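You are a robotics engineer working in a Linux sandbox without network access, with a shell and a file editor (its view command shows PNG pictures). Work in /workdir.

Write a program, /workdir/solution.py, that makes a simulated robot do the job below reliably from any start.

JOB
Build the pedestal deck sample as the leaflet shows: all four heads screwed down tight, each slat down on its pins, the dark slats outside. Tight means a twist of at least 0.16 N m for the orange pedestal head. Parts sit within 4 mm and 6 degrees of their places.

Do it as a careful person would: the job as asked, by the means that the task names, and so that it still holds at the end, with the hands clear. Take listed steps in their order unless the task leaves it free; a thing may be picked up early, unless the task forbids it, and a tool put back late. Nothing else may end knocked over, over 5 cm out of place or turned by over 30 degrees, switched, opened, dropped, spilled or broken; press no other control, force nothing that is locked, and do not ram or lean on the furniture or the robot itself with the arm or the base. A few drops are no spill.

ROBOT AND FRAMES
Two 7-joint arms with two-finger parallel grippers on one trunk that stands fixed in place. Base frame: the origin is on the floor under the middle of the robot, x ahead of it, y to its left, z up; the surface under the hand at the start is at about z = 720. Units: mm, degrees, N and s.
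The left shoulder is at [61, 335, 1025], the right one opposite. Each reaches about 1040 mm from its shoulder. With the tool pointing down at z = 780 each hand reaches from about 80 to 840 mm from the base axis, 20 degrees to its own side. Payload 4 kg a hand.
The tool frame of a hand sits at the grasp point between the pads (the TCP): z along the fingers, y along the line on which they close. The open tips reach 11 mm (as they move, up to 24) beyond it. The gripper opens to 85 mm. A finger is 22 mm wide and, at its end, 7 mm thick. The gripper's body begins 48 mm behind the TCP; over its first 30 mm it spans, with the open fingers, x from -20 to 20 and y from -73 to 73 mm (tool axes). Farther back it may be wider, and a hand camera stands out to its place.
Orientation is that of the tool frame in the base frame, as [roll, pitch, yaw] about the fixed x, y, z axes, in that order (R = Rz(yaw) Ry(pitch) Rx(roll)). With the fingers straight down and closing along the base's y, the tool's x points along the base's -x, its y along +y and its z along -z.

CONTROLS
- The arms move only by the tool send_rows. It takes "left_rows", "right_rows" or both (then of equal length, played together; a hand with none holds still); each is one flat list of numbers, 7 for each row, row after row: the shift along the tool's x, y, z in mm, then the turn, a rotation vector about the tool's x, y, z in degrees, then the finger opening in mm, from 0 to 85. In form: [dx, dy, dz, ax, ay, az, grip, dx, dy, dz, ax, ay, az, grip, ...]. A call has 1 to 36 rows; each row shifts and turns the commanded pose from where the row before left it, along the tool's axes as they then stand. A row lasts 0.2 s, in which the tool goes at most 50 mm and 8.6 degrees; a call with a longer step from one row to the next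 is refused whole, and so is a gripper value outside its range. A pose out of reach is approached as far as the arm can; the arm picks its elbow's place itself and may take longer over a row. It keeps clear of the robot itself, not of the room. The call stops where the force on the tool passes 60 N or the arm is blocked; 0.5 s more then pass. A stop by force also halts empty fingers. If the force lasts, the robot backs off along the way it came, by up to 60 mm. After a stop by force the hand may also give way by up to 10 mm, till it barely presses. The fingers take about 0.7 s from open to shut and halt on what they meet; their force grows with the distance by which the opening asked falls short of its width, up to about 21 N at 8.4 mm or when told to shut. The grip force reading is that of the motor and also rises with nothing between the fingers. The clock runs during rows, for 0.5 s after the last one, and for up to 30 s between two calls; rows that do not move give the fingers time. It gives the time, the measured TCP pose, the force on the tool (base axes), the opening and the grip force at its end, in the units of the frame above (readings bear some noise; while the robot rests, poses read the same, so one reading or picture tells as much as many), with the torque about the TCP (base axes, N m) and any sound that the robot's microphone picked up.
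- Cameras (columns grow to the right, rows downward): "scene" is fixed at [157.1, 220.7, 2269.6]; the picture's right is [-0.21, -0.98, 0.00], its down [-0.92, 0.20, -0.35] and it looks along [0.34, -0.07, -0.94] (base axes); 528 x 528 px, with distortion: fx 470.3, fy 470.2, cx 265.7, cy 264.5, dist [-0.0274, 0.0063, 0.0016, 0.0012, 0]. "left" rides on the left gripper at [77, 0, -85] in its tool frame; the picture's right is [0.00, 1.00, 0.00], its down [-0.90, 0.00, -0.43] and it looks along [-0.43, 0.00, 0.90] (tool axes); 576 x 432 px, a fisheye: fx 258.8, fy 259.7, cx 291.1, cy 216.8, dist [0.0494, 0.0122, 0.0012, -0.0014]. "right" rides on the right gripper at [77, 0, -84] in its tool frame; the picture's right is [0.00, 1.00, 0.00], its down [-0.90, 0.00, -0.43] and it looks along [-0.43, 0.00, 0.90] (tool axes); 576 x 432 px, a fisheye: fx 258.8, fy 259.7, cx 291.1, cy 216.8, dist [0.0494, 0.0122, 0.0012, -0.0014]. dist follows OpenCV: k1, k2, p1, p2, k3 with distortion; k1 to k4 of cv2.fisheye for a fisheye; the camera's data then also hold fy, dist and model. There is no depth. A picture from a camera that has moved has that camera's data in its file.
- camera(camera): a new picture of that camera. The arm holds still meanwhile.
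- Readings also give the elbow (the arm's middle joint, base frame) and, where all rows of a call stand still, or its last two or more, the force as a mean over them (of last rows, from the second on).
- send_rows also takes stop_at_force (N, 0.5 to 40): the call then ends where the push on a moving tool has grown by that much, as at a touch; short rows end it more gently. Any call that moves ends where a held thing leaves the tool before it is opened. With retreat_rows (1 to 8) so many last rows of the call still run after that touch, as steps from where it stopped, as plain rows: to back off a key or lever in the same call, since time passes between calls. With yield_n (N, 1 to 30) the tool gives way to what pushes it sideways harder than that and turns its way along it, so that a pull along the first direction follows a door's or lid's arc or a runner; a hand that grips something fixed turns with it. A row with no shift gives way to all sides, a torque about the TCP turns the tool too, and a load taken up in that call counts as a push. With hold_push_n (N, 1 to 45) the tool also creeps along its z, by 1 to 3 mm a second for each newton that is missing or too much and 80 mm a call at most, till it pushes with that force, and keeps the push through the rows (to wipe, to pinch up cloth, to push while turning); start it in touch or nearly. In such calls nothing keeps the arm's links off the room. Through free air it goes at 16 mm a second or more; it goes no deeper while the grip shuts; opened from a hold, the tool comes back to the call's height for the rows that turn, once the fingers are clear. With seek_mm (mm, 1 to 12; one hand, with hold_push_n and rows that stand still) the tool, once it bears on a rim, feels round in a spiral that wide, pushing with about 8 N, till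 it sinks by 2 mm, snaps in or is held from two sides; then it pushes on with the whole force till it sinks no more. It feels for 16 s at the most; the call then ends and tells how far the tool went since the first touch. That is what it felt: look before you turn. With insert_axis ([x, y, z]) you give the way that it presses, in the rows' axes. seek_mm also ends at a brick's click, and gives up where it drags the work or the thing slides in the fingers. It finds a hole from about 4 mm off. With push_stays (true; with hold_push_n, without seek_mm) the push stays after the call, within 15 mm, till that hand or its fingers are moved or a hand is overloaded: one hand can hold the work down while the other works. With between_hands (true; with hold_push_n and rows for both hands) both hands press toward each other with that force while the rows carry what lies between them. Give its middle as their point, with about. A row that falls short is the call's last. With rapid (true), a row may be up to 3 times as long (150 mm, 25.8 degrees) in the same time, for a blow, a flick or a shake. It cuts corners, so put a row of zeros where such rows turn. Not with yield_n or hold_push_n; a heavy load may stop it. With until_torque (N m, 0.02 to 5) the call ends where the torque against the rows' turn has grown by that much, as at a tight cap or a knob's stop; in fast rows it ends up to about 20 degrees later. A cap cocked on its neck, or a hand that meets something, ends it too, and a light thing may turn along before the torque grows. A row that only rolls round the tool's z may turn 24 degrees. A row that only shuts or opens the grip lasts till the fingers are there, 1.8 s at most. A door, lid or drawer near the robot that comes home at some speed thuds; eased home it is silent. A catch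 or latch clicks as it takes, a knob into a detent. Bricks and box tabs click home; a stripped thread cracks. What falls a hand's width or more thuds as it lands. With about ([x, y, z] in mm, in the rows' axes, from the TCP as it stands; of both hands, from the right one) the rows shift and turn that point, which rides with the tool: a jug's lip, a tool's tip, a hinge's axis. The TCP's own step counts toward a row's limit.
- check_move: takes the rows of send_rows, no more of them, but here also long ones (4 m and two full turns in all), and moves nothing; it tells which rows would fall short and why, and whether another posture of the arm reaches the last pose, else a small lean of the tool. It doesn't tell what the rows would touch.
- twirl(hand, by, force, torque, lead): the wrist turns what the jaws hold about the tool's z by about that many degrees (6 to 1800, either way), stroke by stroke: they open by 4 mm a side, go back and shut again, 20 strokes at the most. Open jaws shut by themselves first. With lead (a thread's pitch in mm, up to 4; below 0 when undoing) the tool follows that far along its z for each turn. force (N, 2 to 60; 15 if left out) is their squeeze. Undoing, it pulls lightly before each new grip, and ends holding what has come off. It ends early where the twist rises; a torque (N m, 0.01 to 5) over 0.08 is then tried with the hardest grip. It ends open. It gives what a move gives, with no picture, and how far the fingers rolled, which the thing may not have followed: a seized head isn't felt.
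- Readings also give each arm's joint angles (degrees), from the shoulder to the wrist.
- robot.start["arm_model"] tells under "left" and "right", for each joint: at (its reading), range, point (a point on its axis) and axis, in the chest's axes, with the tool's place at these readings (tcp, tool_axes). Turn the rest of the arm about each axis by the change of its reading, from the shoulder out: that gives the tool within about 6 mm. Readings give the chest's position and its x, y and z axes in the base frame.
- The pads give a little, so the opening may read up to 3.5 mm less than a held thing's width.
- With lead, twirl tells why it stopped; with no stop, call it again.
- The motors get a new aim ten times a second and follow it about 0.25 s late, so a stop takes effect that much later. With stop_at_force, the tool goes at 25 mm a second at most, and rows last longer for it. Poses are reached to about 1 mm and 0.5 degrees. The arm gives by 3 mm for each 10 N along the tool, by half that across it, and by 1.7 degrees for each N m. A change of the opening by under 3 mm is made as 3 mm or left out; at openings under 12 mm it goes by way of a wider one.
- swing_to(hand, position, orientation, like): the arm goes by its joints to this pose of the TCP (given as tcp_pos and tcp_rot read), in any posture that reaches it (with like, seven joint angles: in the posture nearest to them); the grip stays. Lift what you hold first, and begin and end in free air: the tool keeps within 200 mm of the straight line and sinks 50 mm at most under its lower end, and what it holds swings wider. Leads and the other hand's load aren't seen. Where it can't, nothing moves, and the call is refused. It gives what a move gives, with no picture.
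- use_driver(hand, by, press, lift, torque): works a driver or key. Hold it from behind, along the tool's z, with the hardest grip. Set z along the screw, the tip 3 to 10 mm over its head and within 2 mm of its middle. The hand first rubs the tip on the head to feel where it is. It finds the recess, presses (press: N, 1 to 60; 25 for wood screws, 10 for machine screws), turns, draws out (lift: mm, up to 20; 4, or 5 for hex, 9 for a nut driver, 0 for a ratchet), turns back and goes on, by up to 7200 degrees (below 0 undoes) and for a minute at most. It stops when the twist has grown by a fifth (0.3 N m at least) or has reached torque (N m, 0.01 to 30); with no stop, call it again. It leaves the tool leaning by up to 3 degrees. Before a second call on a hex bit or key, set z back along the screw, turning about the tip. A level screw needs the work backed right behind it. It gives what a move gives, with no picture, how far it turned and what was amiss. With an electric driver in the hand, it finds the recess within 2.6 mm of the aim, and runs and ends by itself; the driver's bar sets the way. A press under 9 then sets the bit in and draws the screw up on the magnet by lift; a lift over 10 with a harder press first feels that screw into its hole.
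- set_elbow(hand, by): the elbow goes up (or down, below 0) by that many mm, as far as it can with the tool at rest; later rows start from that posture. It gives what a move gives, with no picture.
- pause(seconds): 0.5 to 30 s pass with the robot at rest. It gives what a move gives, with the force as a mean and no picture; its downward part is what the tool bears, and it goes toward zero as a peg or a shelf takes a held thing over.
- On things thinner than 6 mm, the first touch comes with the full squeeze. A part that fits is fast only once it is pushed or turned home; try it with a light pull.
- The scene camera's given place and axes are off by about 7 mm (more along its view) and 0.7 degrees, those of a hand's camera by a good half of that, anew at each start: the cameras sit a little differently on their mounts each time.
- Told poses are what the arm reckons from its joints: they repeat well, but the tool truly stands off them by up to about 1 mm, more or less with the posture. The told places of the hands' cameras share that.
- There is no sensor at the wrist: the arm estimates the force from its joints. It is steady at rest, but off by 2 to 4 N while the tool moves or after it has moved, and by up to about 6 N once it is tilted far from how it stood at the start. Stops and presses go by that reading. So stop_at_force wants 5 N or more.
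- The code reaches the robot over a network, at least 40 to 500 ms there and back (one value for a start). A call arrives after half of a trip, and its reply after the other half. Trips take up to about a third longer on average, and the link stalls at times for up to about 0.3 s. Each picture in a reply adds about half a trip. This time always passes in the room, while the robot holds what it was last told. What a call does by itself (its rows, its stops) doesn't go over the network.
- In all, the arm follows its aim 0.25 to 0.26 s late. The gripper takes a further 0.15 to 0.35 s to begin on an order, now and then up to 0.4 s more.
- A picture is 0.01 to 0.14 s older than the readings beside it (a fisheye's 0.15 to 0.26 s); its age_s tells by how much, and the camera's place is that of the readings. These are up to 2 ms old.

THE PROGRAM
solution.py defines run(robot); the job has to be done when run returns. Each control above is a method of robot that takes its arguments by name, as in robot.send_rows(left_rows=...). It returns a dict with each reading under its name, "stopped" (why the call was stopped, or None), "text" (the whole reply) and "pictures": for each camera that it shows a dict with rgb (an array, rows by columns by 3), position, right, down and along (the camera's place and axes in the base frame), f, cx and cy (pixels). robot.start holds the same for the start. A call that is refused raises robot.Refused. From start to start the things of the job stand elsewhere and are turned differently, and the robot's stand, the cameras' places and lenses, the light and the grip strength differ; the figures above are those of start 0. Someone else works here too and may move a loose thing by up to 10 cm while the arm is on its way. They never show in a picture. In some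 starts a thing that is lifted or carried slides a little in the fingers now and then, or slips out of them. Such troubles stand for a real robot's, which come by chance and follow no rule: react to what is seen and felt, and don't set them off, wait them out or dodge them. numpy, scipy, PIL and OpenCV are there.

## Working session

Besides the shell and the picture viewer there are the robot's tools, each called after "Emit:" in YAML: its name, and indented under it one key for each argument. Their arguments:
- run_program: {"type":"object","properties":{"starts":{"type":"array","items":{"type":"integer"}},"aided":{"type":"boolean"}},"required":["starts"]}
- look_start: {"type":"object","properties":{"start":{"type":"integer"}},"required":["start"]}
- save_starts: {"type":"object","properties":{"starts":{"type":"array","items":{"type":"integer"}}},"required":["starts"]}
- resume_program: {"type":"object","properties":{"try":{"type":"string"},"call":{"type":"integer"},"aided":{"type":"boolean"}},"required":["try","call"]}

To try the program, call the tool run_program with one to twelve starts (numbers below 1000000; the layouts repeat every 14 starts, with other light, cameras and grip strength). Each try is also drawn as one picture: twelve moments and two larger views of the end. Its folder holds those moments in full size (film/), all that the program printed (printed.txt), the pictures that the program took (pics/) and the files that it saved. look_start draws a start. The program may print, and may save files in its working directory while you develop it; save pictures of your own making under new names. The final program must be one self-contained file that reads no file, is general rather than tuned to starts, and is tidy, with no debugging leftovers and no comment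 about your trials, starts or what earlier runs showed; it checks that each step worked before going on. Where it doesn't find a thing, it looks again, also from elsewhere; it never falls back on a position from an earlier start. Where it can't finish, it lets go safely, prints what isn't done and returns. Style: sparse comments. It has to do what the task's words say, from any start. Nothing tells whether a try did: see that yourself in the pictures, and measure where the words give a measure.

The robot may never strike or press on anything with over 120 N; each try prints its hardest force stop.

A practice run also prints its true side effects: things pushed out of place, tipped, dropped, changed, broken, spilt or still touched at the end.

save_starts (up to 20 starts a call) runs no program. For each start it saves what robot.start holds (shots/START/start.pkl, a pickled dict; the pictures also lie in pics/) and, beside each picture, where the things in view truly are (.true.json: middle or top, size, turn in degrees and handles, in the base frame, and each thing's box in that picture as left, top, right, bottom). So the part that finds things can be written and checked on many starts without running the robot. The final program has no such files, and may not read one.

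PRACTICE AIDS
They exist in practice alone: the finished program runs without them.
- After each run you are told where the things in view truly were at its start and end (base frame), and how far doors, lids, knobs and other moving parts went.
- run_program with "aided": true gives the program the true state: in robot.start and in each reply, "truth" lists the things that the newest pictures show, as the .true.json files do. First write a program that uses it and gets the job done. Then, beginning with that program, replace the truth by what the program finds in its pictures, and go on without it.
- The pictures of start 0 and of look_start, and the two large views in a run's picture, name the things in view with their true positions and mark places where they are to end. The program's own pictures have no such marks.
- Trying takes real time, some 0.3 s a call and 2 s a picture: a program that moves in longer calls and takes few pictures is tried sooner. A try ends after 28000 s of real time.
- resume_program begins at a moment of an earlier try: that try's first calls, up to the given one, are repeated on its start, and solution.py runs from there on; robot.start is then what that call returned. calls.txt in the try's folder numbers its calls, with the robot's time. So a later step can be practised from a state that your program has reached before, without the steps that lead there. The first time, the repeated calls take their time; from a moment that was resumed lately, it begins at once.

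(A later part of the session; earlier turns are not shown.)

```bash
cd /workdir; cat src/f_arm.py src/g_plan.py
```

```text
# ---------------------------------------------------------------- arms

WRIST = 309.5
REACH = 725.
OPEN = 85.


class Arm:
    """Keeps the measured pose, and the commanded one (aim) from which the rows go on."""

    def __init__(self, robot, name):
        self.robot, self.name = robot, name
        model = robot.start['arm_model'][name]
        self.shoulder = np.add(robot.start['chest position'], [*model['point'][0][:2], model['point'][1][2]])
        self.roll_sign = -np.sign(np.dot(model['axis'][6], model['tool_axes'][2]))
        self.rest = shift(*self.shoulder) @ shift(240, 40 * np.sign(self.shoulder[1]), -10) @ DOWN
        self.grip, self.load, self.hold, self.width = OPEN, None, None, 0.
        self.failed_picks, self.posture, self.tangled = [], None, False
        self.read(robot.start)
        self.aim = self.pose
        self.camera = Camera(robot.start['pictures'][name], self.pose)
        self.first_view = View(robot.start['pictures'][name], self.camera, self.pose, self.gap)

    def read(self, reply):
        self.pose = shift(*reply[self.name + '_tcp_pos'])
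        self.pose[:3, :3] = Rotation.from_euler('xyz', reply[self.name + '_tcp_rot'], degrees=True).as_matrix()
        self.gap, self.twist = reply[self.name + '_finger_gap'], reply[self.name + '_torque'][2]
        self.joints = list(reply[self.name + '_joint angles'])
        self.roll = self.roll_sign * self.joints[6]
        if self.load:
            self.load.pose = self.pose @ self.hold
        return reply['stopped']

    def send(self, poses, **options):
        """Plays one row for each pose. Gives the reason if they were stopped."""
        for first in range(0, len(poses), 36):
            way = [self.aim, *poses[first:first + 36]]
            steps = [inv(a) @ b for a, b in zip(way, way[1:])]
            rows = [round(float(v), 5) for T in steps for v in (*T[:3, 3], *rotvec(T), self.grip)]
            stopped = self.read(self.robot.send_rows(**{self.name + '_rows': rows}, **options))
            self.aim = self.pose if stopped or not self.is_at(way[-1]) else way[-1]
            if self.load and (self.gap < self.width - 6 or 'left the tool' in (stopped or '')):
                part, self.load = self.load, None
                raise Slipped(part)
            if stopped:
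                return stopped
        return None

    def is_at(self, pose):
        return apart(self.pose, pose) < 7 and np.linalg.norm(rotvec(inv(self.pose) @ pose)) < 4

    def stretch(self, poses):
        """From the shoulder to the wrist."""
        return poses[..., :3, 3] - WRIST * poses[..., :3, 2] - self.shoulder

    def bearing(self, point):
        return np.degrees(np.arctan2(point[1] - self.shoulder[1], point[0] - self.shoulder[0]))

    def coordinates(self, pose, roll=0.):
        """Position, lean and twist; of the equal twists, the one that the wrist takes near this roll."""
        tilt = swing(-pose[:3, 2])
        near = self.bearing(self.shoulder + self.stretch(pose)) + roll
        return np.r_[pose[:3, 3], tilt, near + wrap(heading(turn(*-tilt) @ pose) - near)]

    def route(self, goals, step=45.):
        poses, a = [], self.coordinates(self.aim, self.roll)
        for goal in goals:
            way = self.coordinates(goal) - a
            if abs(wrap(way[6])) < 15:
                way[6] = wrap(way[6])
            n = int(max(np.linalg.norm(way[:3]) / step, (np.linalg.norm(way[3:6]) + abs(way[6])) / 8.4)) + 1
            poses += [shift(*c[:3]) @ turn(*c[3:6]) @ turn(z=c[6]) @ DOWN for c in np.linspace(a, a + way, n + 1)[1:]]
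            a = a + way
        return poses

    def strain(self, poses, slack=0.):
        """How awkward each of these poses is; infinite where the arm cannot take it."""
        stretch = self.stretch(poses)
        length = np.maximum(np.linalg.norm(stretch, axis=1), np.linalg.norm(stretch + 16 * UP, axis=1))
        ahead, aside, along = np.einsum('ni,nij->jn', unit(stretch), poses[:, :3, :3])
        roll, tilt = np.degrees([np.abs(np.arctan2(aside, ahead)), np.arccos(np.clip(-poses[:, 2, 2], -1, 1))])
        able = (length < REACH + slack) & (length > 330) & (along > -.4) & (along < .9)
        able &= (roll < 125 + slack) & (tilt < 56 + slack)
        return np.where(able, (roll / 150) ** 2 + (tilt / 25) ** 2 + np.maximum(0, length - 705) / 40, np.inf)

    def drawn_in(self, pose):
        """The pose, moved level toward the shoulder until it is in reach."""
        stretch = self.stretch(pose)
        level = stretch * [1, 1, 0]
        excess = np.linalg.norm(level) - np.sqrt(max((REACH + 2) ** 2 - stretch[2] ** 2, 0))
        return shift(*-unit(level) * max(excess, 0)) @ pose

    def leaned(self, pose, pivot):
        """The pose, leaned about the pivot toward the shoulder until it is in reach."""
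        axis = unit(np.cross(self.stretch(pose), UP))
        for angle in range(36):
            result = about(pivot, turn(*axis * angle)) @ pose
            if np.linalg.norm(self.stretch(result)) < REACH - 8:
                break
        return self.drawn_in(result)

    def vantage(self, point, roll, height, tilt=0., aside=-25.):
        """A pose from which the camera has a good view of the point."""
        twist = self.bearing(point) + roll
        return self.leaned(shift(*point) @ turn(z=twist) @ shift(aside, 0, height) @ DOWN @ turn(y=tilt), point)

    def move(self, *goals):
        poses = self.route(goals, 30. if self.load else 45.)
        stopped = self.send(poses + poses[-1:])
        if not stopped and not self.is_at(goals[-1]) and apart(self.pose, goals[-1]) < 20:
            stopped = self.feel(goals[-1]) and 'a touch'
        if stopped or not self.is_at(goals[-1]):
            self.tangled = True
            if stopped:
                raise Hopeless(f'the {self.name} arm was stopped ({stopped})')
            raise Trouble(f'the {self.name} arm fell short')
        self.take_up_drift(.25)

    def untangle(self):
        """Lifts the hand and goes by the joints to the usual posture at rest."""
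        self.tangled = False
        self.send(self.route([self.drawn_in(shift(z=max(self.rest[2, 3] - self.pose[2, 3], 0)) @ self.pose)], 25))
        angles = Rotation.from_matrix(self.rest[:3, :3]).as_euler('xyz', degrees=True)
        self.read(self.robot.swing_to(hand=self.name, position=self.rest[:3, 3].tolist(),
                                      orientation=angles.tolist(), like=self.posture))
        self.aim = self.pose

    def take_up_drift(self, share):
        miss = inv(self.aim) @ self.pose
        self.aim = self.aim @ nudge(np.r_[miss[:3, 3], rotvec(miss)] * share)

    def feel(self, *goals, force=8., step=4.):
        """Moves gently. Tells whether a touch stopped the hand."""
        poses = self.route(goals, step)
        return bool(self.send(poses + poses[-1:], stop_at_force=force))

        if opening != self.grip:
            self.grip = opening
            self.send([self.aim] * 2)

    def grasp(self, part, grip):
        """Shuts the fingers, which centres the part between them. Tells whether they hold it."""
        self.set_grip(0)
        if not -5 < self.gap - grip.width < 3:
            return False
        pads = shift(z=tip(grip.width) - 8)
        miss = inv(self.pose @ pads) @ part.pose @ grip.pose @ pads
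        slide = shift(miss[0, 3], 0, miss[2, 3]) @ turn(y=rotvec(miss)[1])
        self.load, self.hold, self.width = part, pads @ slide @ inv(grip.pose @ pads), self.gap
        return True

    def look(self):
        return View(self.robot.camera(camera=self.name)['pictures'][self.name], self.camera, self.pose, self.gap)



# ---------------------------------------------------------------- choosing grips

# A grip: the tool's pose in the part's frame, the part's width there, the opening, and how far it may sit higher.
Grip = collections.namedtuple('Grip', 'pose width opening spare cost')
# One way to have a grip: how the part is turned for it, and how far the hand is raised to be clear.
Choice = collections.namedtuple('Choice', 'cost grip twist rise', defaults=(np.inf, None, None, 0.))
Relay = collections.namedtuple('Relay', 'cost arm part way spot', defaults=(np.inf, None, None, None, None))
# From how far over its seat a part may be let go, and from how far over it the seat guides it.
DROP = dict(head=3., pad=6., joist=6., rim=4., sand=14., walnut=14.)
ENTRY = dict(head=9., pad=21., joist=13., rim=15., sand=10., walnut=10.)
TILTS = np.arange(-30, 53, 7.5)
AS_IT_IS = np.eye(4)[None], 0.


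def jaws(width, place, tilts, depth, spare, cost=0., aside=0.):
    """Grips with the finger tips so deep beyond a place on the part, opened wide or narrowly."""
    tools = [place @ DOWN @ turn(y=tilt) @ shift(aside, 0, depth - tip(width)) for tilt in tilts]
    return [Grip(tool, width, width + play, spare, cost + more) for tool in tools for play, more in ((16, 0), (7, .8))]


@functools.lru_cache(None)
def grips(kind):
    """Grips from above. Rims and slats are held off their middle, so that the camera sees one end."""
    if kind == 'head':
        return jaws(53, shift(z=16), TILTS, 10, 8)
    if kind == 'pad':
        return [grip for x in (-5, 0, 5) for grip in jaws(48, shift(z=4), TILTS, 4.5, 5, abs(x) / 25, x)]
    if kind == 'joist':
        return [grip for x in (-14, 0, 14) for grip in jaws(30, shift(x, 0, 16), TILTS[1:-1], 10, 12, abs(x) / 8)]
    if kind == 'rim':
        return [grip for x in (30, 0) for grip in jaws(12, shift(x, 0, 36), TILTS[1:-2], 11, 10, (30 - x) / 20)]
    deep = [grip for x in (30, 0, -30) for grip in jaws(48, shift(x, 0, 12), TILTS[1:-1], 9, 9, (30 - x) / 20)]
    return deep + jaws(48, shift(28, 0, 16), [0], 3.5, 1, .5)


@functools.lru_cache(None)
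def odd_grips(kind):
    """Grips that only serve to get a fallen part up again."""
    width, height = SECTIONS[kind]
    if kind in DISCS:
        return jaws(width, shift(z=height / 2), range(60, 330, 10), 10, 8)
    found = []
    for roll, x in grid((0, 90, 180, 270), (-52, 0, 52) if kind == 'joist' else (-55, -30, 0, 30, 55)):
        across, along = (height, width) if roll % 180 else (width, height)
        depth = min(along - 2, 22) / 2
        place = shift(x, 0, height / 2) @ turn(x=roll) @ shift(z=along / 2 - depth)
        if roll or abs(x) > 30:
            found += jaws(across, place, (-20, 0, 20, 40), depth, depth + 1, abs(x) / 50 + .3 * (x < 0))
    return found


def grips_as_it_lies(part):
    """Grips from straight above on a part that offers no pair of faces."""
    skin, found = part.skin(3.), []
    places = grid(range(0, 360, 15), [0]) if part.kind in DISCS else grid((0, 180), (-50, 0, 50))
    for yaw, x in places:
        frame = shift(*part.middle) @ turn(z=heading(part.pose) + yaw) @ shift(x)
        points = apply(inv(frame), skin)
        points = points[np.abs(points[:, 0]) < 8]
        if len(points):
            a, b = (points[side * points[:, 1] > (side * points[:, 1]).max() - 1.5].mean(0) for side in (-1, 1))
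            width, skew = round(np.ptp(points[:, 1])), np.linalg.norm((b - a)[::2])
            if skew < .5 * width < 35:
                found += jaws(width, inv(part.pose) @ frame @ shift(*(a + b) / 2), (-20, 0, 20, 40), 8, 7, skew / 5)
    return found


def quarter(grip):
    """From which side a bar is held: 0 from above, 2 from below."""
    return round(np.arctan2(grip.pose[1, 2], -grip.pose[2, 2]) * 2 / np.pi) % 4


@functools.lru_cache(None)
def hand_points(width, opening):
    """Points on the fingers and on the rest of the hand, over their way from one gap to another."""
    shapes = [hand_shape(gap) for gap in sorted({width, (width + opening) // 2, opening})]
    fingers = np.vstack([shape[0].skin(4.) for shape in shapes])
    mounts = Solid().box((55, 100), (-20, 20), (-125, -75)).box((-65, -40), (-25, 25), (-160, -95))
    mounts.box((0, 95), (-48, 48), (-175, -145)).piece(np.vstack([ring(42, -100, 8), ring(60, -330, 8)]))
    return fingers[fingers[:, 2] > -8], np.vstack([shapes[-1][1].skin(12.), mounts.skin(18.)])


def cheapest(options):
    return min(options, key=lambda option: option.cost, default=Choice())


@functools.lru_cache(None)
def twists(kind, purpose='pick'):
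    """The turns of a part that do as well as none, with their costs.

    Rims and slats may lean as they enter their seats, which brings the far ones into reach.
    A disc may be set down on its edge and tips flat; a bar may be set down on any side.
    """
    (width, height), leans = SECTIONS[kind], [(np.eye(4), 0)]
    if purpose == 'seat' and kind in ('rim', *SLATS):
        leans = [(about((0, 0, 14 * (kind == 'rim')), turn(x=a)), abs(a) / 2) for a in range(-19, 20)]
    elif purpose == 'rest' and kind in DISCS:
        leans = [(about((np.sign(a) * width / 2, 0, 0), turn(y=a)), bool(a) + abs(a) / 10) for a in range(-40, 41, 10)]
        leans += [(shift(z=width / 2) @ turn(y=a) @ shift(z=-height / 2), 12) for a in (-88, 88)]
    elif purpose == 'rest':
        leans = [(shift(z=(width if a % 180 else height) / 2) @ turn(x=a) @ shift(z=-height / 2), 0)
                 for a in range(0, 360, 90)]
    yaws = range(0, 360, 15 if kind in DISCS else 180)
    return tuple(map(np.array, zip(*((turn(z=yaw) @ pose, cost) for yaw in yaws for pose, cost in leans))))


def twists_as_held(kind, grip):
    """Ways to set a part down however it is held."""
    turns = []
    for yaw, tilt in grid(range(0, 360, 30 if kind in DISCS else 180), (0, 15, 30)):
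        pose = turn(z=yaw) @ DOWN @ turn(y=tilt) @ inv(grip.pose)
        corners = apply(pose, SHAPES[kind].corners)
        turns.append(shift(*-(corners.min(0) + corners.max(0))[:2] / 2, -corners[:, 2].min()) @ pose)
    return np.array(turns), 15.


def choose(arm, pose, ways, grip, terrain, spare, slack=0.):
    """The best of these twists for an arm to have this grip on a part at this pose."""
    turns, costs = ways
    tools = pose @ turns @ grip.pose

    def unlike(other):
        return (3 - np.einsum('ij,nij->n', other[:3, :3], tools[:, :3, :3])).clip(0)

    costs = costs + grip.cost + arm.strain(tools, slack) + unlike(arm.pose) ** .25 * (.8 if arm.load else .1)
    for failed in arm.failed_picks:
        costs += 4 * np.exp(-5 * unlike(failed) - ((tools[:, :3, 3] - failed[:3, 3]) ** 2).sum(1) / 600)
    able = np.isfinite(costs)
    if not able.any():
        return Choice()
    tools, (fingers, body) = tools[able], hand_points(grip.width, grip.opening)
    rise = np.maximum(terrain.rise(tools, fingers, 1) + .7, terrain.rise(tools, body, 9) + 5).clip(min=0)
    tight = terrain.rise(tools, fingers, 5) > rise + 2
    costs = np.where(rise <= spare, costs[able] + 2 * (rise / spare) ** 2 + tight, np.inf)
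    best = costs.argmin()
    return Choice(costs[best], grip, turns[able][best], rise[best])


def choose_pick(arm, kind, pose, terrain, onward):
    """The best pick, where onward lists the grips that will do, each with the cost of what follows."""
    best = Choice()
    for extra, grip in sorted(onward, key=lambda item: item[0]):
        if extra + grip.cost < best.cost:
            choice = choose(arm, pose, twists(kind), grip, terrain, grip.spare)
            best = cheapest([best, choice._replace(cost=choice.cost + extra)])
    return best


def landing(kind, spot, twist):
    """Where a part comes to rest that is let go in this way."""
    return spot if kind in DISCS and lean(twist) < 60 else spot @ twist


def free_spots(kind, board, terrain, arms, start):
    """Places on the board for a part, with their costs, the clearest and handiest for these arms first."""
    cells = grid(*(spread(35 - size / 2, size / 2 - 35, 18) for size in BOARD[:2]), [BOARD[2]])
    yaws = (0,) if kind in DISCS else (0, 60, 90, 120)
    spots = np.array([board.pose @ shift(*cell) @ turn(z=yaw) for cell in cells for yaw in yaws])
    skin = SHAPES['head' if kind in DISCS else 'walnut'].skin(8.)
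    rise, cramped, close = (terrain.rise(spots, skin[skin[:, 2] < 1], margin).clip(0) for margin in (2, 9, 25))
    spots[:, 2, 3] += rise
    on_board = np.abs(inv(board.pose) @ spots)
    extent = on_board[:, :2, 3] + np.maximum(80, on_board[:, :2, 0] * 130 * (kind not in DISCS))
    overhang = (extent - BOARD[:2] / 2).max(1).clip(0)
    costs = np.linalg.norm(spots[:, :3, 3] - start, axis=1) / 300 + overhang / 50 + 5 * (overhang > 45)
    costs += 1.5 * (close > .5) + 10 * (cramped > .5) + 15 * (rise > .5) + rise / 3
    for arm in arms:
        costs += np.maximum(0, np.linalg.norm((spots[:, :3, 3] - arm.shoulder)[:, :2], axis=1) - 700) / 70
    for _ in range(16):
        best = costs.argmin()
        yield costs[best], spots[best]
        alike = (np.abs(spots - spots[best]) * [100, 100, 100, 1]).max((1, 2)) < 40
        costs[alike] = np.inf
```

```bash
cd /workdir; sed -n 1,330p src/h_job.py
```

```text
# ---------------------------------------------------------------- the job

TABLE = 720.
LEAD = 4.
STALL_TORQUE = .34
# Heights of the parts' undersides over that of the paver.
HEAD_LOOSE, HEAD_TIGHT, PAD_SEAT, JOIST_SEAT = 37., 25., 55., 63.
STUDS = [(x, y) for x in (STUD_X, -STUD_X) for y in (STUD_Y, -STUD_Y)]
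STEPS = ([('head', x, y) for x, y in STUDS] + [('pad', x, y) for x, y in STUDS]
         + [('joist', 0, y) for y in (STUD_Y, -STUD_Y)] + [('rim', x, 0) for x in (SLOT, -SLOT)]
         + [('sand', x, 0) for x in (PINS[2], PINS[1])] + [('walnut', x, 0) for x in (PINS[3], PINS[0])])
# Where each arm looks from: the point in the paver's frame, the wrist's roll, the height and the tilt.
STATIONS = dict(left=[(0, 0, -135, 170, 0), (0, 0, -55, 150, -15), (0, 0, 35, 150, 10), (0, 0, 125, 150, -20),
                      (-15, 330, 80, 210, 0), (-15, 490, 0, 190, 0)],
                right=[(-20, -430, 150, 210, 0), (0, -450, 70, 200, 0), (40, -430, -10, 200, 0),
                       (-40, -460, -90, 200, 0), (-20, -210, -100, 180, 0), (-40, -120, -25, 170, 0)])


def raised(pose, by):
    return shift(z=by) @ pose


def backed_off(tool, by):
    """Up by so much, in the plane between the pads."""
    way = UP - tool[2, 1] * tool[:3, 1]
    return shift(*way * by / way[2]) @ tool


def off_seat(part, seat):
    """How far a part stands over a seat and beside it."""
    spots = np.zeros((1, 3)) if part.kind in DISCS else grid((-STUD_Y, STUD_Y), [0], [0])
    moves = apply(inv(seat) @ part.pose, spots) - spots * np.sign(seat[:3, 0] @ part.pose[:3, 0])
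    return moves[:, 2].max() + 9 * (lean(part.pose) > 5), np.abs(moves[:, :2]).max()


class Job:
    def __init__(self, robot):
        self.robot = robot
        self.arms = self.left, self.right = Arm(robot, 'left'), Arm(robot, 'right')
        self.board = self.paver = self.room = None
        self.loose, self.placed, self.lost, self.racks, self.strays = [], {}, [], [], []
        self.pushes, self.dragged = collections.Counter(), []

    # ------------------------------------------------------------ what is where

    def things(self, but=None):
        return [thing for thing in [self.board, self.paver, *self.placed.values(), *self.loose] if thing is not but]

    def terrain(self, but=None):
        return Terrain(self.things(but) + self.racks + [self.room])

    def seat(self, step):
        kind, x, y = step
        if kind in ('head', 'pad', 'joist'):
            return self.paver.pose @ shift(x, y, dict(head=HEAD_LOOSE, pad=PAD_SEAT, joist=JOIST_SEAT)[kind])
        a, b = (apply(self.placed['joist', 0, side].pose, (x, 0, 0)) for side in (-STUD_Y, STUD_Y))
        z = self.paver.pose[2, 3] + JOIST_SEAT + (.5 if kind == 'rim' else 28)
        return shift(*(a + b)[:2] / 2, z) @ turn(z=np.degrees(np.arctan2(*(b - a)[1::-1])))

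    def free_seats(self, kind):
        """The seats that a part of this kind could fall into now."""
        todo = [step for step in STEPS if step not in self.placed]
        kinds = SLATS if kind in SLATS else [kind]
        return [self.seat(step) for step in todo if step[0] in kinds and todo[0][0] in kinds]

    def survey(self):
        views = [arm.first_view for arm in self.arms]
        for y in (200, 450, -50, None):
            self.paver = find_paver(views, TABLE + BOARD[2])
            if self.paver:
                break
            if y is None:
                raise Trouble('the paver was not found')
            self.left.move(self.left.vantage((680, y, TABLE), -90, 260))
            views = [self.left.look()]
        views = {arm: [] for arm in self.arms}
        for arm in self.arms:
            for pose in self.stations(arm):
                arm.move(pose)
                views[arm].append(arm.look())
            arm.move(arm.rest)
            arm.posture = arm.joints
        left, right = views.values()
        calibrate(left[:4], [self.paver], [(9, 9, 9, .01, .01, 2)])
        calibrate(right, [copy.copy(self.paver)], [(.1, .1, .1, .01, .01, .02)])
        learn_plywood(self.paver, left)
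        learn_plywood(self.paver, right)
        self.board = find_board(left + right, self.paver)
        self.room = Thing('room', self.board.pose)
        calibrate(right, [copy.copy(self.paver), copy.copy(self.board)],
                  [(1, 1, .7, .01, .01, .2), (1.5, 3, .7, .01, .01, .2)])
        for kind in COUNTS:
            self.take_stock(left + right, kind)
        self.racks = [Thing('rack', part.pose) for part in self.loose if part.kind == 'rim']

    def stations(self, arm):
        return [arm.vantage(apply(self.paver.pose, (x, y, 0)), *way) for x, y, *way in STATIONS[arm.name]]

    def missing(self, kind):
        return COUNTS[kind] - sum(thing.kind == kind for thing in self.things())

    def take_stock(self, views, kind, near=None, fallen=False):
        table = apply(self.board.pose, grid((-215, 370), (-640, 630), (-2, 190)))
        low, high = table.min(0), table.max(0)
        if near is not None:
            span = 190 if kind in DISCS else 290
            low, high = (np.clip(np.clip(near, low, high) + side, low, high) for side in (-span, span))
        if self.missing(kind) and fallen:
            found = seek_fallen(kind, self.missing(kind), views, self.things(), low, high, self.free_seats(kind))
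            self.loose += found
            self.strays += found
        elif self.missing(kind):
            self.loose += seek(kind, self.missing(kind), views, self.things(), low, high)

    def look_from(self, arm, poses):
        views, arm.grip = [], OPEN
        room, points = Terrain([self.board, self.room]), np.vstack(hand_points(85, 85))
        for pose in poses:
            inward = unit((self.board.pose[:3, 3] - pose[:3, 3]) * [1, 1, 0])
            options = np.array([arm.drawn_in(shift(*inward * by) @ pose) for by in range(0, 400, 15)])
            self.travel(arm, options[(room.rise(options, points, 20) < 0).argmax()])
            views.append(arm.look())
        return views

    def search(self, kind, near=None):
        """Looks for a part round where it was last, and then all over the table."""
        views = []
        if near is not None:
            near = np.r_[near[:2], self.paver.pose[2, 3]]
            arm = min(self.arms, key=lambda a: np.linalg.norm(a.shoulder - near) + 150 * (apart(a.pose, a.rest) < 10))
            views = self.look_from(arm, [arm.vantage(near, roll, 180 if kind in DISCS else 220, 0, aside)
                                         for roll, aside in ((-100, 35), (0, 0), (100, 35))])
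            if np.linalg.norm(near - self.paver.pose[:3, 3]) < 260:
                self.find_deck(views)
            doubtful = [part for part in self.loose
                        if np.linalg.norm(part.middle - near) < 200 and not self.still_there(part, views, 3)]
            self.loose = [part for part in self.loose if part not in doubtful]
            self.take_stock(views, kind, near, True)
            for part in doubtful:
                if part.kind != kind and not self.still_there(part, views, 3):
                    self.take_stock(views, part.kind, part.middle, True)
                if self.missing(part.kind) and not overlaps(part, self.loose):
                    self.loose.append(part)
        if self.missing(kind):
            for arm in self.arms:
                views += self.look_from(arm, [arm.drawn_in(raised(pose, 30)) for pose in self.stations(arm)[1:]])
            self.take_stock(views, kind, None, True)

    def lose(self, part):
        self.loose = [other for other in self.loose if other is not part]
        self.lost.append(part)

    def find_deck(self, views):
        """The deck stands loose, so it may have been shoved."""
        deck, sigma = [self.paver, *self.placed.values()], (4, 4, .2, .01, .01, 1.5)
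        align(deck, views, sigma, self.things())
        merit = edge_support(self.paver, views, deck).min()
        if merit < .55 and (paver := find_paver(views, self.paver.pose[2, 3])):
            change = paver.pose @ inv(self.paver.pose)
            moved = [Thing(thing.kind, raised(change, -change[2, 3]) @ thing.pose) for thing in deck]
            align(moved, views, sigma, moved)
            if edge_support(moved[0], views, moved).min() > merit + .1:
                for thing, new in zip(deck, moved):
                    thing.pose = new.pose

    def track_deck(self, view, others):
        """Takes up the small error that the arm's poses have in its present posture."""
        deck = [self.paver, *self.placed.values()]
        align(deck, [view], (1, 1, .3, .01, .01, .3), others, reaches=(7, 4, 2.5, 2))
        for joist in deck:
            if joist.kind == 'joist':
                align([joist], [view], (.4, .4, .01, .01, .01, .3), others, reaches=(3, 2))

    # ------------------------------------------------------------ moving parts

    def travel(self, arm, goal):
        """Goes over everything to the goal, once the other arm is out of the way."""
        for other in self.arms:
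            if other is not arm and goal is not arm.rest and apart(other.pose, other.rest) > 10:
                self.travel(other, other.rest)
        points = np.vstack(hand_points(round(arm.gap), max(round(arm.gap), round(arm.grip))))
        if arm.load:
            points = np.vstack([points, apply(arm.hold, arm.load.solid.skin(8.))])
        things, room, floor = Terrain(self.things(arm.load)), Terrain([self.board, self.room]), self.paver.pose[2, 3]
        if room.rise(goal[None], points, 0)[0] > 0:
            raise Trouble(f'there is no room for the {arm.name} hand')
        open_air = apply(self.board.pose, (-110, 0, 200))
        open_air[1] = np.clip((arm.pose[1, 3] + goal[1, 3]) / 2, open_air[1] - 400, open_air[1] + 200)
        for stops in ([], [shift(*open_air - T[:3, 3]) @ T for T in (arm.pose, goal)]):
            way = np.array([arm.pose] + arm.route(stops + [goal], 20))
            lowest = (points @ way[:, 2, :3].T + way[:, 2, 3]).min(0)
            rise = np.maximum(things.rise(way, points, 22) + 18, floor + 60 - lowest)
            if not stops:
                rise = np.maximum(rise, room.rise(way, points, 9) + 5)
            top = (way[:, 2, 3] + rise)[rise > 0].max(initial=0)
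            if top < floor + 330:
                break
        ends = [[arm.drawn_in(raised(T, top - T[2, 3]))] * int(T[2, 3] < top) for T in (arm.pose, goal)]
        arm.move(*ends[0], *(arm.drawn_in(raised(T, max(top - T[2, 3], 0))) for T in stops), *ends[1], goal)

    def still_there(self, part, views, sigma):
        before, tilt = part.pose, 2 if lean(part.pose) > 2.5 else .3
        sigmas = sigma, sigma, .5, tilt, tilt, sigma / 2
        if best_fit(part, views, self.things(part), [before], sigmas, shift(*part.middle), unseen=1) < SEEN:
            part.pose = before
            return False
        return True

    def pick(self, arm, part, choice):
        grip, planned = choice.grip, part.pose @ choice.twist
        part.pose, arm.grip = planned, grip.opening
        arm.failed_picks.append(planned @ grip.pose)
        hover = arm.drawn_in(backed_off(raised(planned @ grip.pose, choice.rise), 65))
        self.travel(arm, hover)
        if not self.still_there(part, [arm.look()], 3):
            self.lose(part)
            raise Trouble(f'a {part.kind} is not where it was')
        arm.failed_picks.pop()
        choice = choose(arm, part.pose, AS_IT_IS, grip, self.terrain(part), grip.spare + 1, slack=5)
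        if apart(planned, part.pose) > 6 or choice.cost == np.inf:
            raise Trouble(f'a {part.kind} lies otherwise than it seemed')
        tool = raised(part.pose @ grip.pose, choice.rise)
        arm.feel(arm.drawn_in(backed_off(tool, 30)), tool, step=5)
        if arm.pose[2, 3] < tool[2, 3] + 2.5:
            self.still_there(part, [arm.look()], 1)
            if arm.grasp(part, grip):
                arm.feel(arm.drawn_in(raised(arm.pose, 16)), force=15, step=5)
                return grip
        arm.failed_picks.append(tool)
        self.lose(part)
        self.let_go(arm, grip.opening)
        raise Trouble(f'the fingers did not get round a {part.kind}')

    def measure_hold(self, arm, view, unseen=1.):
        """The part may have swung between the pads or slid down them, but not up."""
        part, pads = arm.load, arm.pose @ shift(z=tip(arm.gap) - 6)
        slides = sorted(grid((0, -9, 9, -18, 18), (0, 8), (0, -9, 9, -20, 20)).tolist(), key=np.linalg.norm)
        starts = [pads @ shift(x, 0, z) @ turn(y=pitch) @ inv(pads) @ part.pose for x, z, pitch in slides]
        for sliding in (2, .05):
            merit = best_fit(part, [view], [], starts, (4, .6, sliding, .7, 4, .5), pads, unseen)
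            if (part.pose @ inv(arm.pose @ arm.hold) @ pads)[2, 3] < pads[2, 3] + 1:
                break
        if merit < SEEN:
            part.pose = arm.pose @ arm.hold
            raise Trouble(f'a {part.kind} does not sit in the fingers as it did')
        arm.hold = inv(arm.pose) @ part.pose

    def let_go(self, arm, opening, aside=(0, 0, 0)):
        arm.load = None
        arm.set_grip(opening)
        clear = shift(*aside) @ arm.pose
        if np.linalg.norm(aside) > 1:
            clear = arm.leaned(clear, clear[:3, 3])
            arm.feel(clear, step=2)
        arm.move(*(arm.drawn_in(backed_off(clear, by)) for by in (12, 28, 55)))

    def set_down(self, arm, grip, spot):
        part, terrain = arm.load, self.terrain(arm.load)

        def aim():
            choice = choose(arm, spot, twists(part.kind, 'rest'), grip._replace(pose=inv(arm.hold)), terrain, 9, 6)
            if choice.cost == np.inf:
                raise Trouble(f'a {part.kind} cannot be set down')
            return spot @ choice.twist @ inv(arm.hold), choice

        self.travel(arm, arm.drawn_in(raised(aim()[0], 30)))
        self.measure_hold(arm, arm.look())
        tool, choice = aim()
        if not arm.feel(arm.drawn_in(raised(tool, 22)), raised(tool, choice.rise + 3), step=5):
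            arm.feel(raised(tool, choice.rise - 1), force=6, step=1.5)
        self.let_go(arm, grip.opening)
        part.pose = landing(part.kind, spot, choice.twist)

    def spots(self, part, arms):
        """Free spots clear of the finished deck, and the terrain as it will be then."""
        later = Terrain(self.things(part) + self.racks + [self.room, Thing('deck', self.paver.pose)])
        return free_spots(part.kind, self.board, later, arms, part.middle), later

    @staticmethod
    def place(arm, part, grip, spots, terrain):
        """The best of the spots to set down a part that is held by this grip."""
        return cheapest(Relay(extra + way.cost, arm, part, way, spot) for extra, spot in spots
                        for ways in (twists(part.kind, 'rest'), twists_as_held(part.kind, grip))
                        for way in [choose(arm, spot, ways, grip, terrain, 8)])

    def plan_relay(self, part, taker, onward, limit=np.inf):
        """The best way for either arm to move the part to where the taker gets one of the onward grips on it."""
        kind, terrain, best = part.kind, self.terrain(part), Relay(limit)
        least = min(cost for cost, _ in onward)
        for arm in self.arms:
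            picks = [choose(arm, part.pose, twists(kind), grip, terrain, grip.spare)
                     for grip in grips(kind) + odd_grips(kind) * (part in self.strays)]
            picks = sorted((pick for pick in picks if pick.cost < np.inf), key=lambda pick: pick.cost)
            spots, later = self.spots(part, {arm, taker})
            for (extra, spot), pick in itertools.product(spots, picks[:30 if part in self.strays else 8]):
                cost = 1 + extra / 2 + pick.cost
                if cost + least < best.cost:
                    place = choose(arm, spot, twists(kind, 'rest'), pick.grip, terrain, 6)
                    cost += place.cost
                    if cost + least < best.cost:
                        then = choose_pick(taker, kind, landing(kind, spot, place.twist), later, onward)
                        best = cheapest([best, Relay(cost + min(then.cost, least + 15), arm, part, pick, spot)])
        return best

    def relay(self, plan):
        self.set_down(plan.arm, self.pick(plan.arm, plan.part, plan.way), plan.spot)

    def obtain(self, arm, parts, onward):
        """Gets one of the parts into this hand, by way of free spots if it cannot be taken straight."""
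        good = min(cost for cost, _ in onward) + 3
        for _ in range(4):
            picks = {part: choose_pick(arm, part.kind, part.pose, self.terrain(part), onward) for part in parts}
            part = min(parts, key=lambda p: picks[p].cost)
            plans = [self.plan_relay(p, arm, onward, picks[part].cost) for p in parts if picks[part].cost > good]
            plan = cheapest(plans)
            if plan.cost < picks[part].cost:
                self.relay(plan)
                parts, good = [plan.part], good + 20
            elif picks[part].cost < np.inf:
                return self.pick(arm, part, picks[part])
            else:
                break
        terrain = self.terrain(part)
        plan = cheapest(Relay(way.cost, hand, part, way) for grip in grips_as_it_lies(part) for hand in self.arms
                        for way in [choose(hand, part.pose, AS_IT_IS, grip, terrain, grip.spare)])
        if plan.cost < np.inf:
            self.pick(plan.arm, part, plan.way)
        else:
            self.drag(self.drags(part))
```

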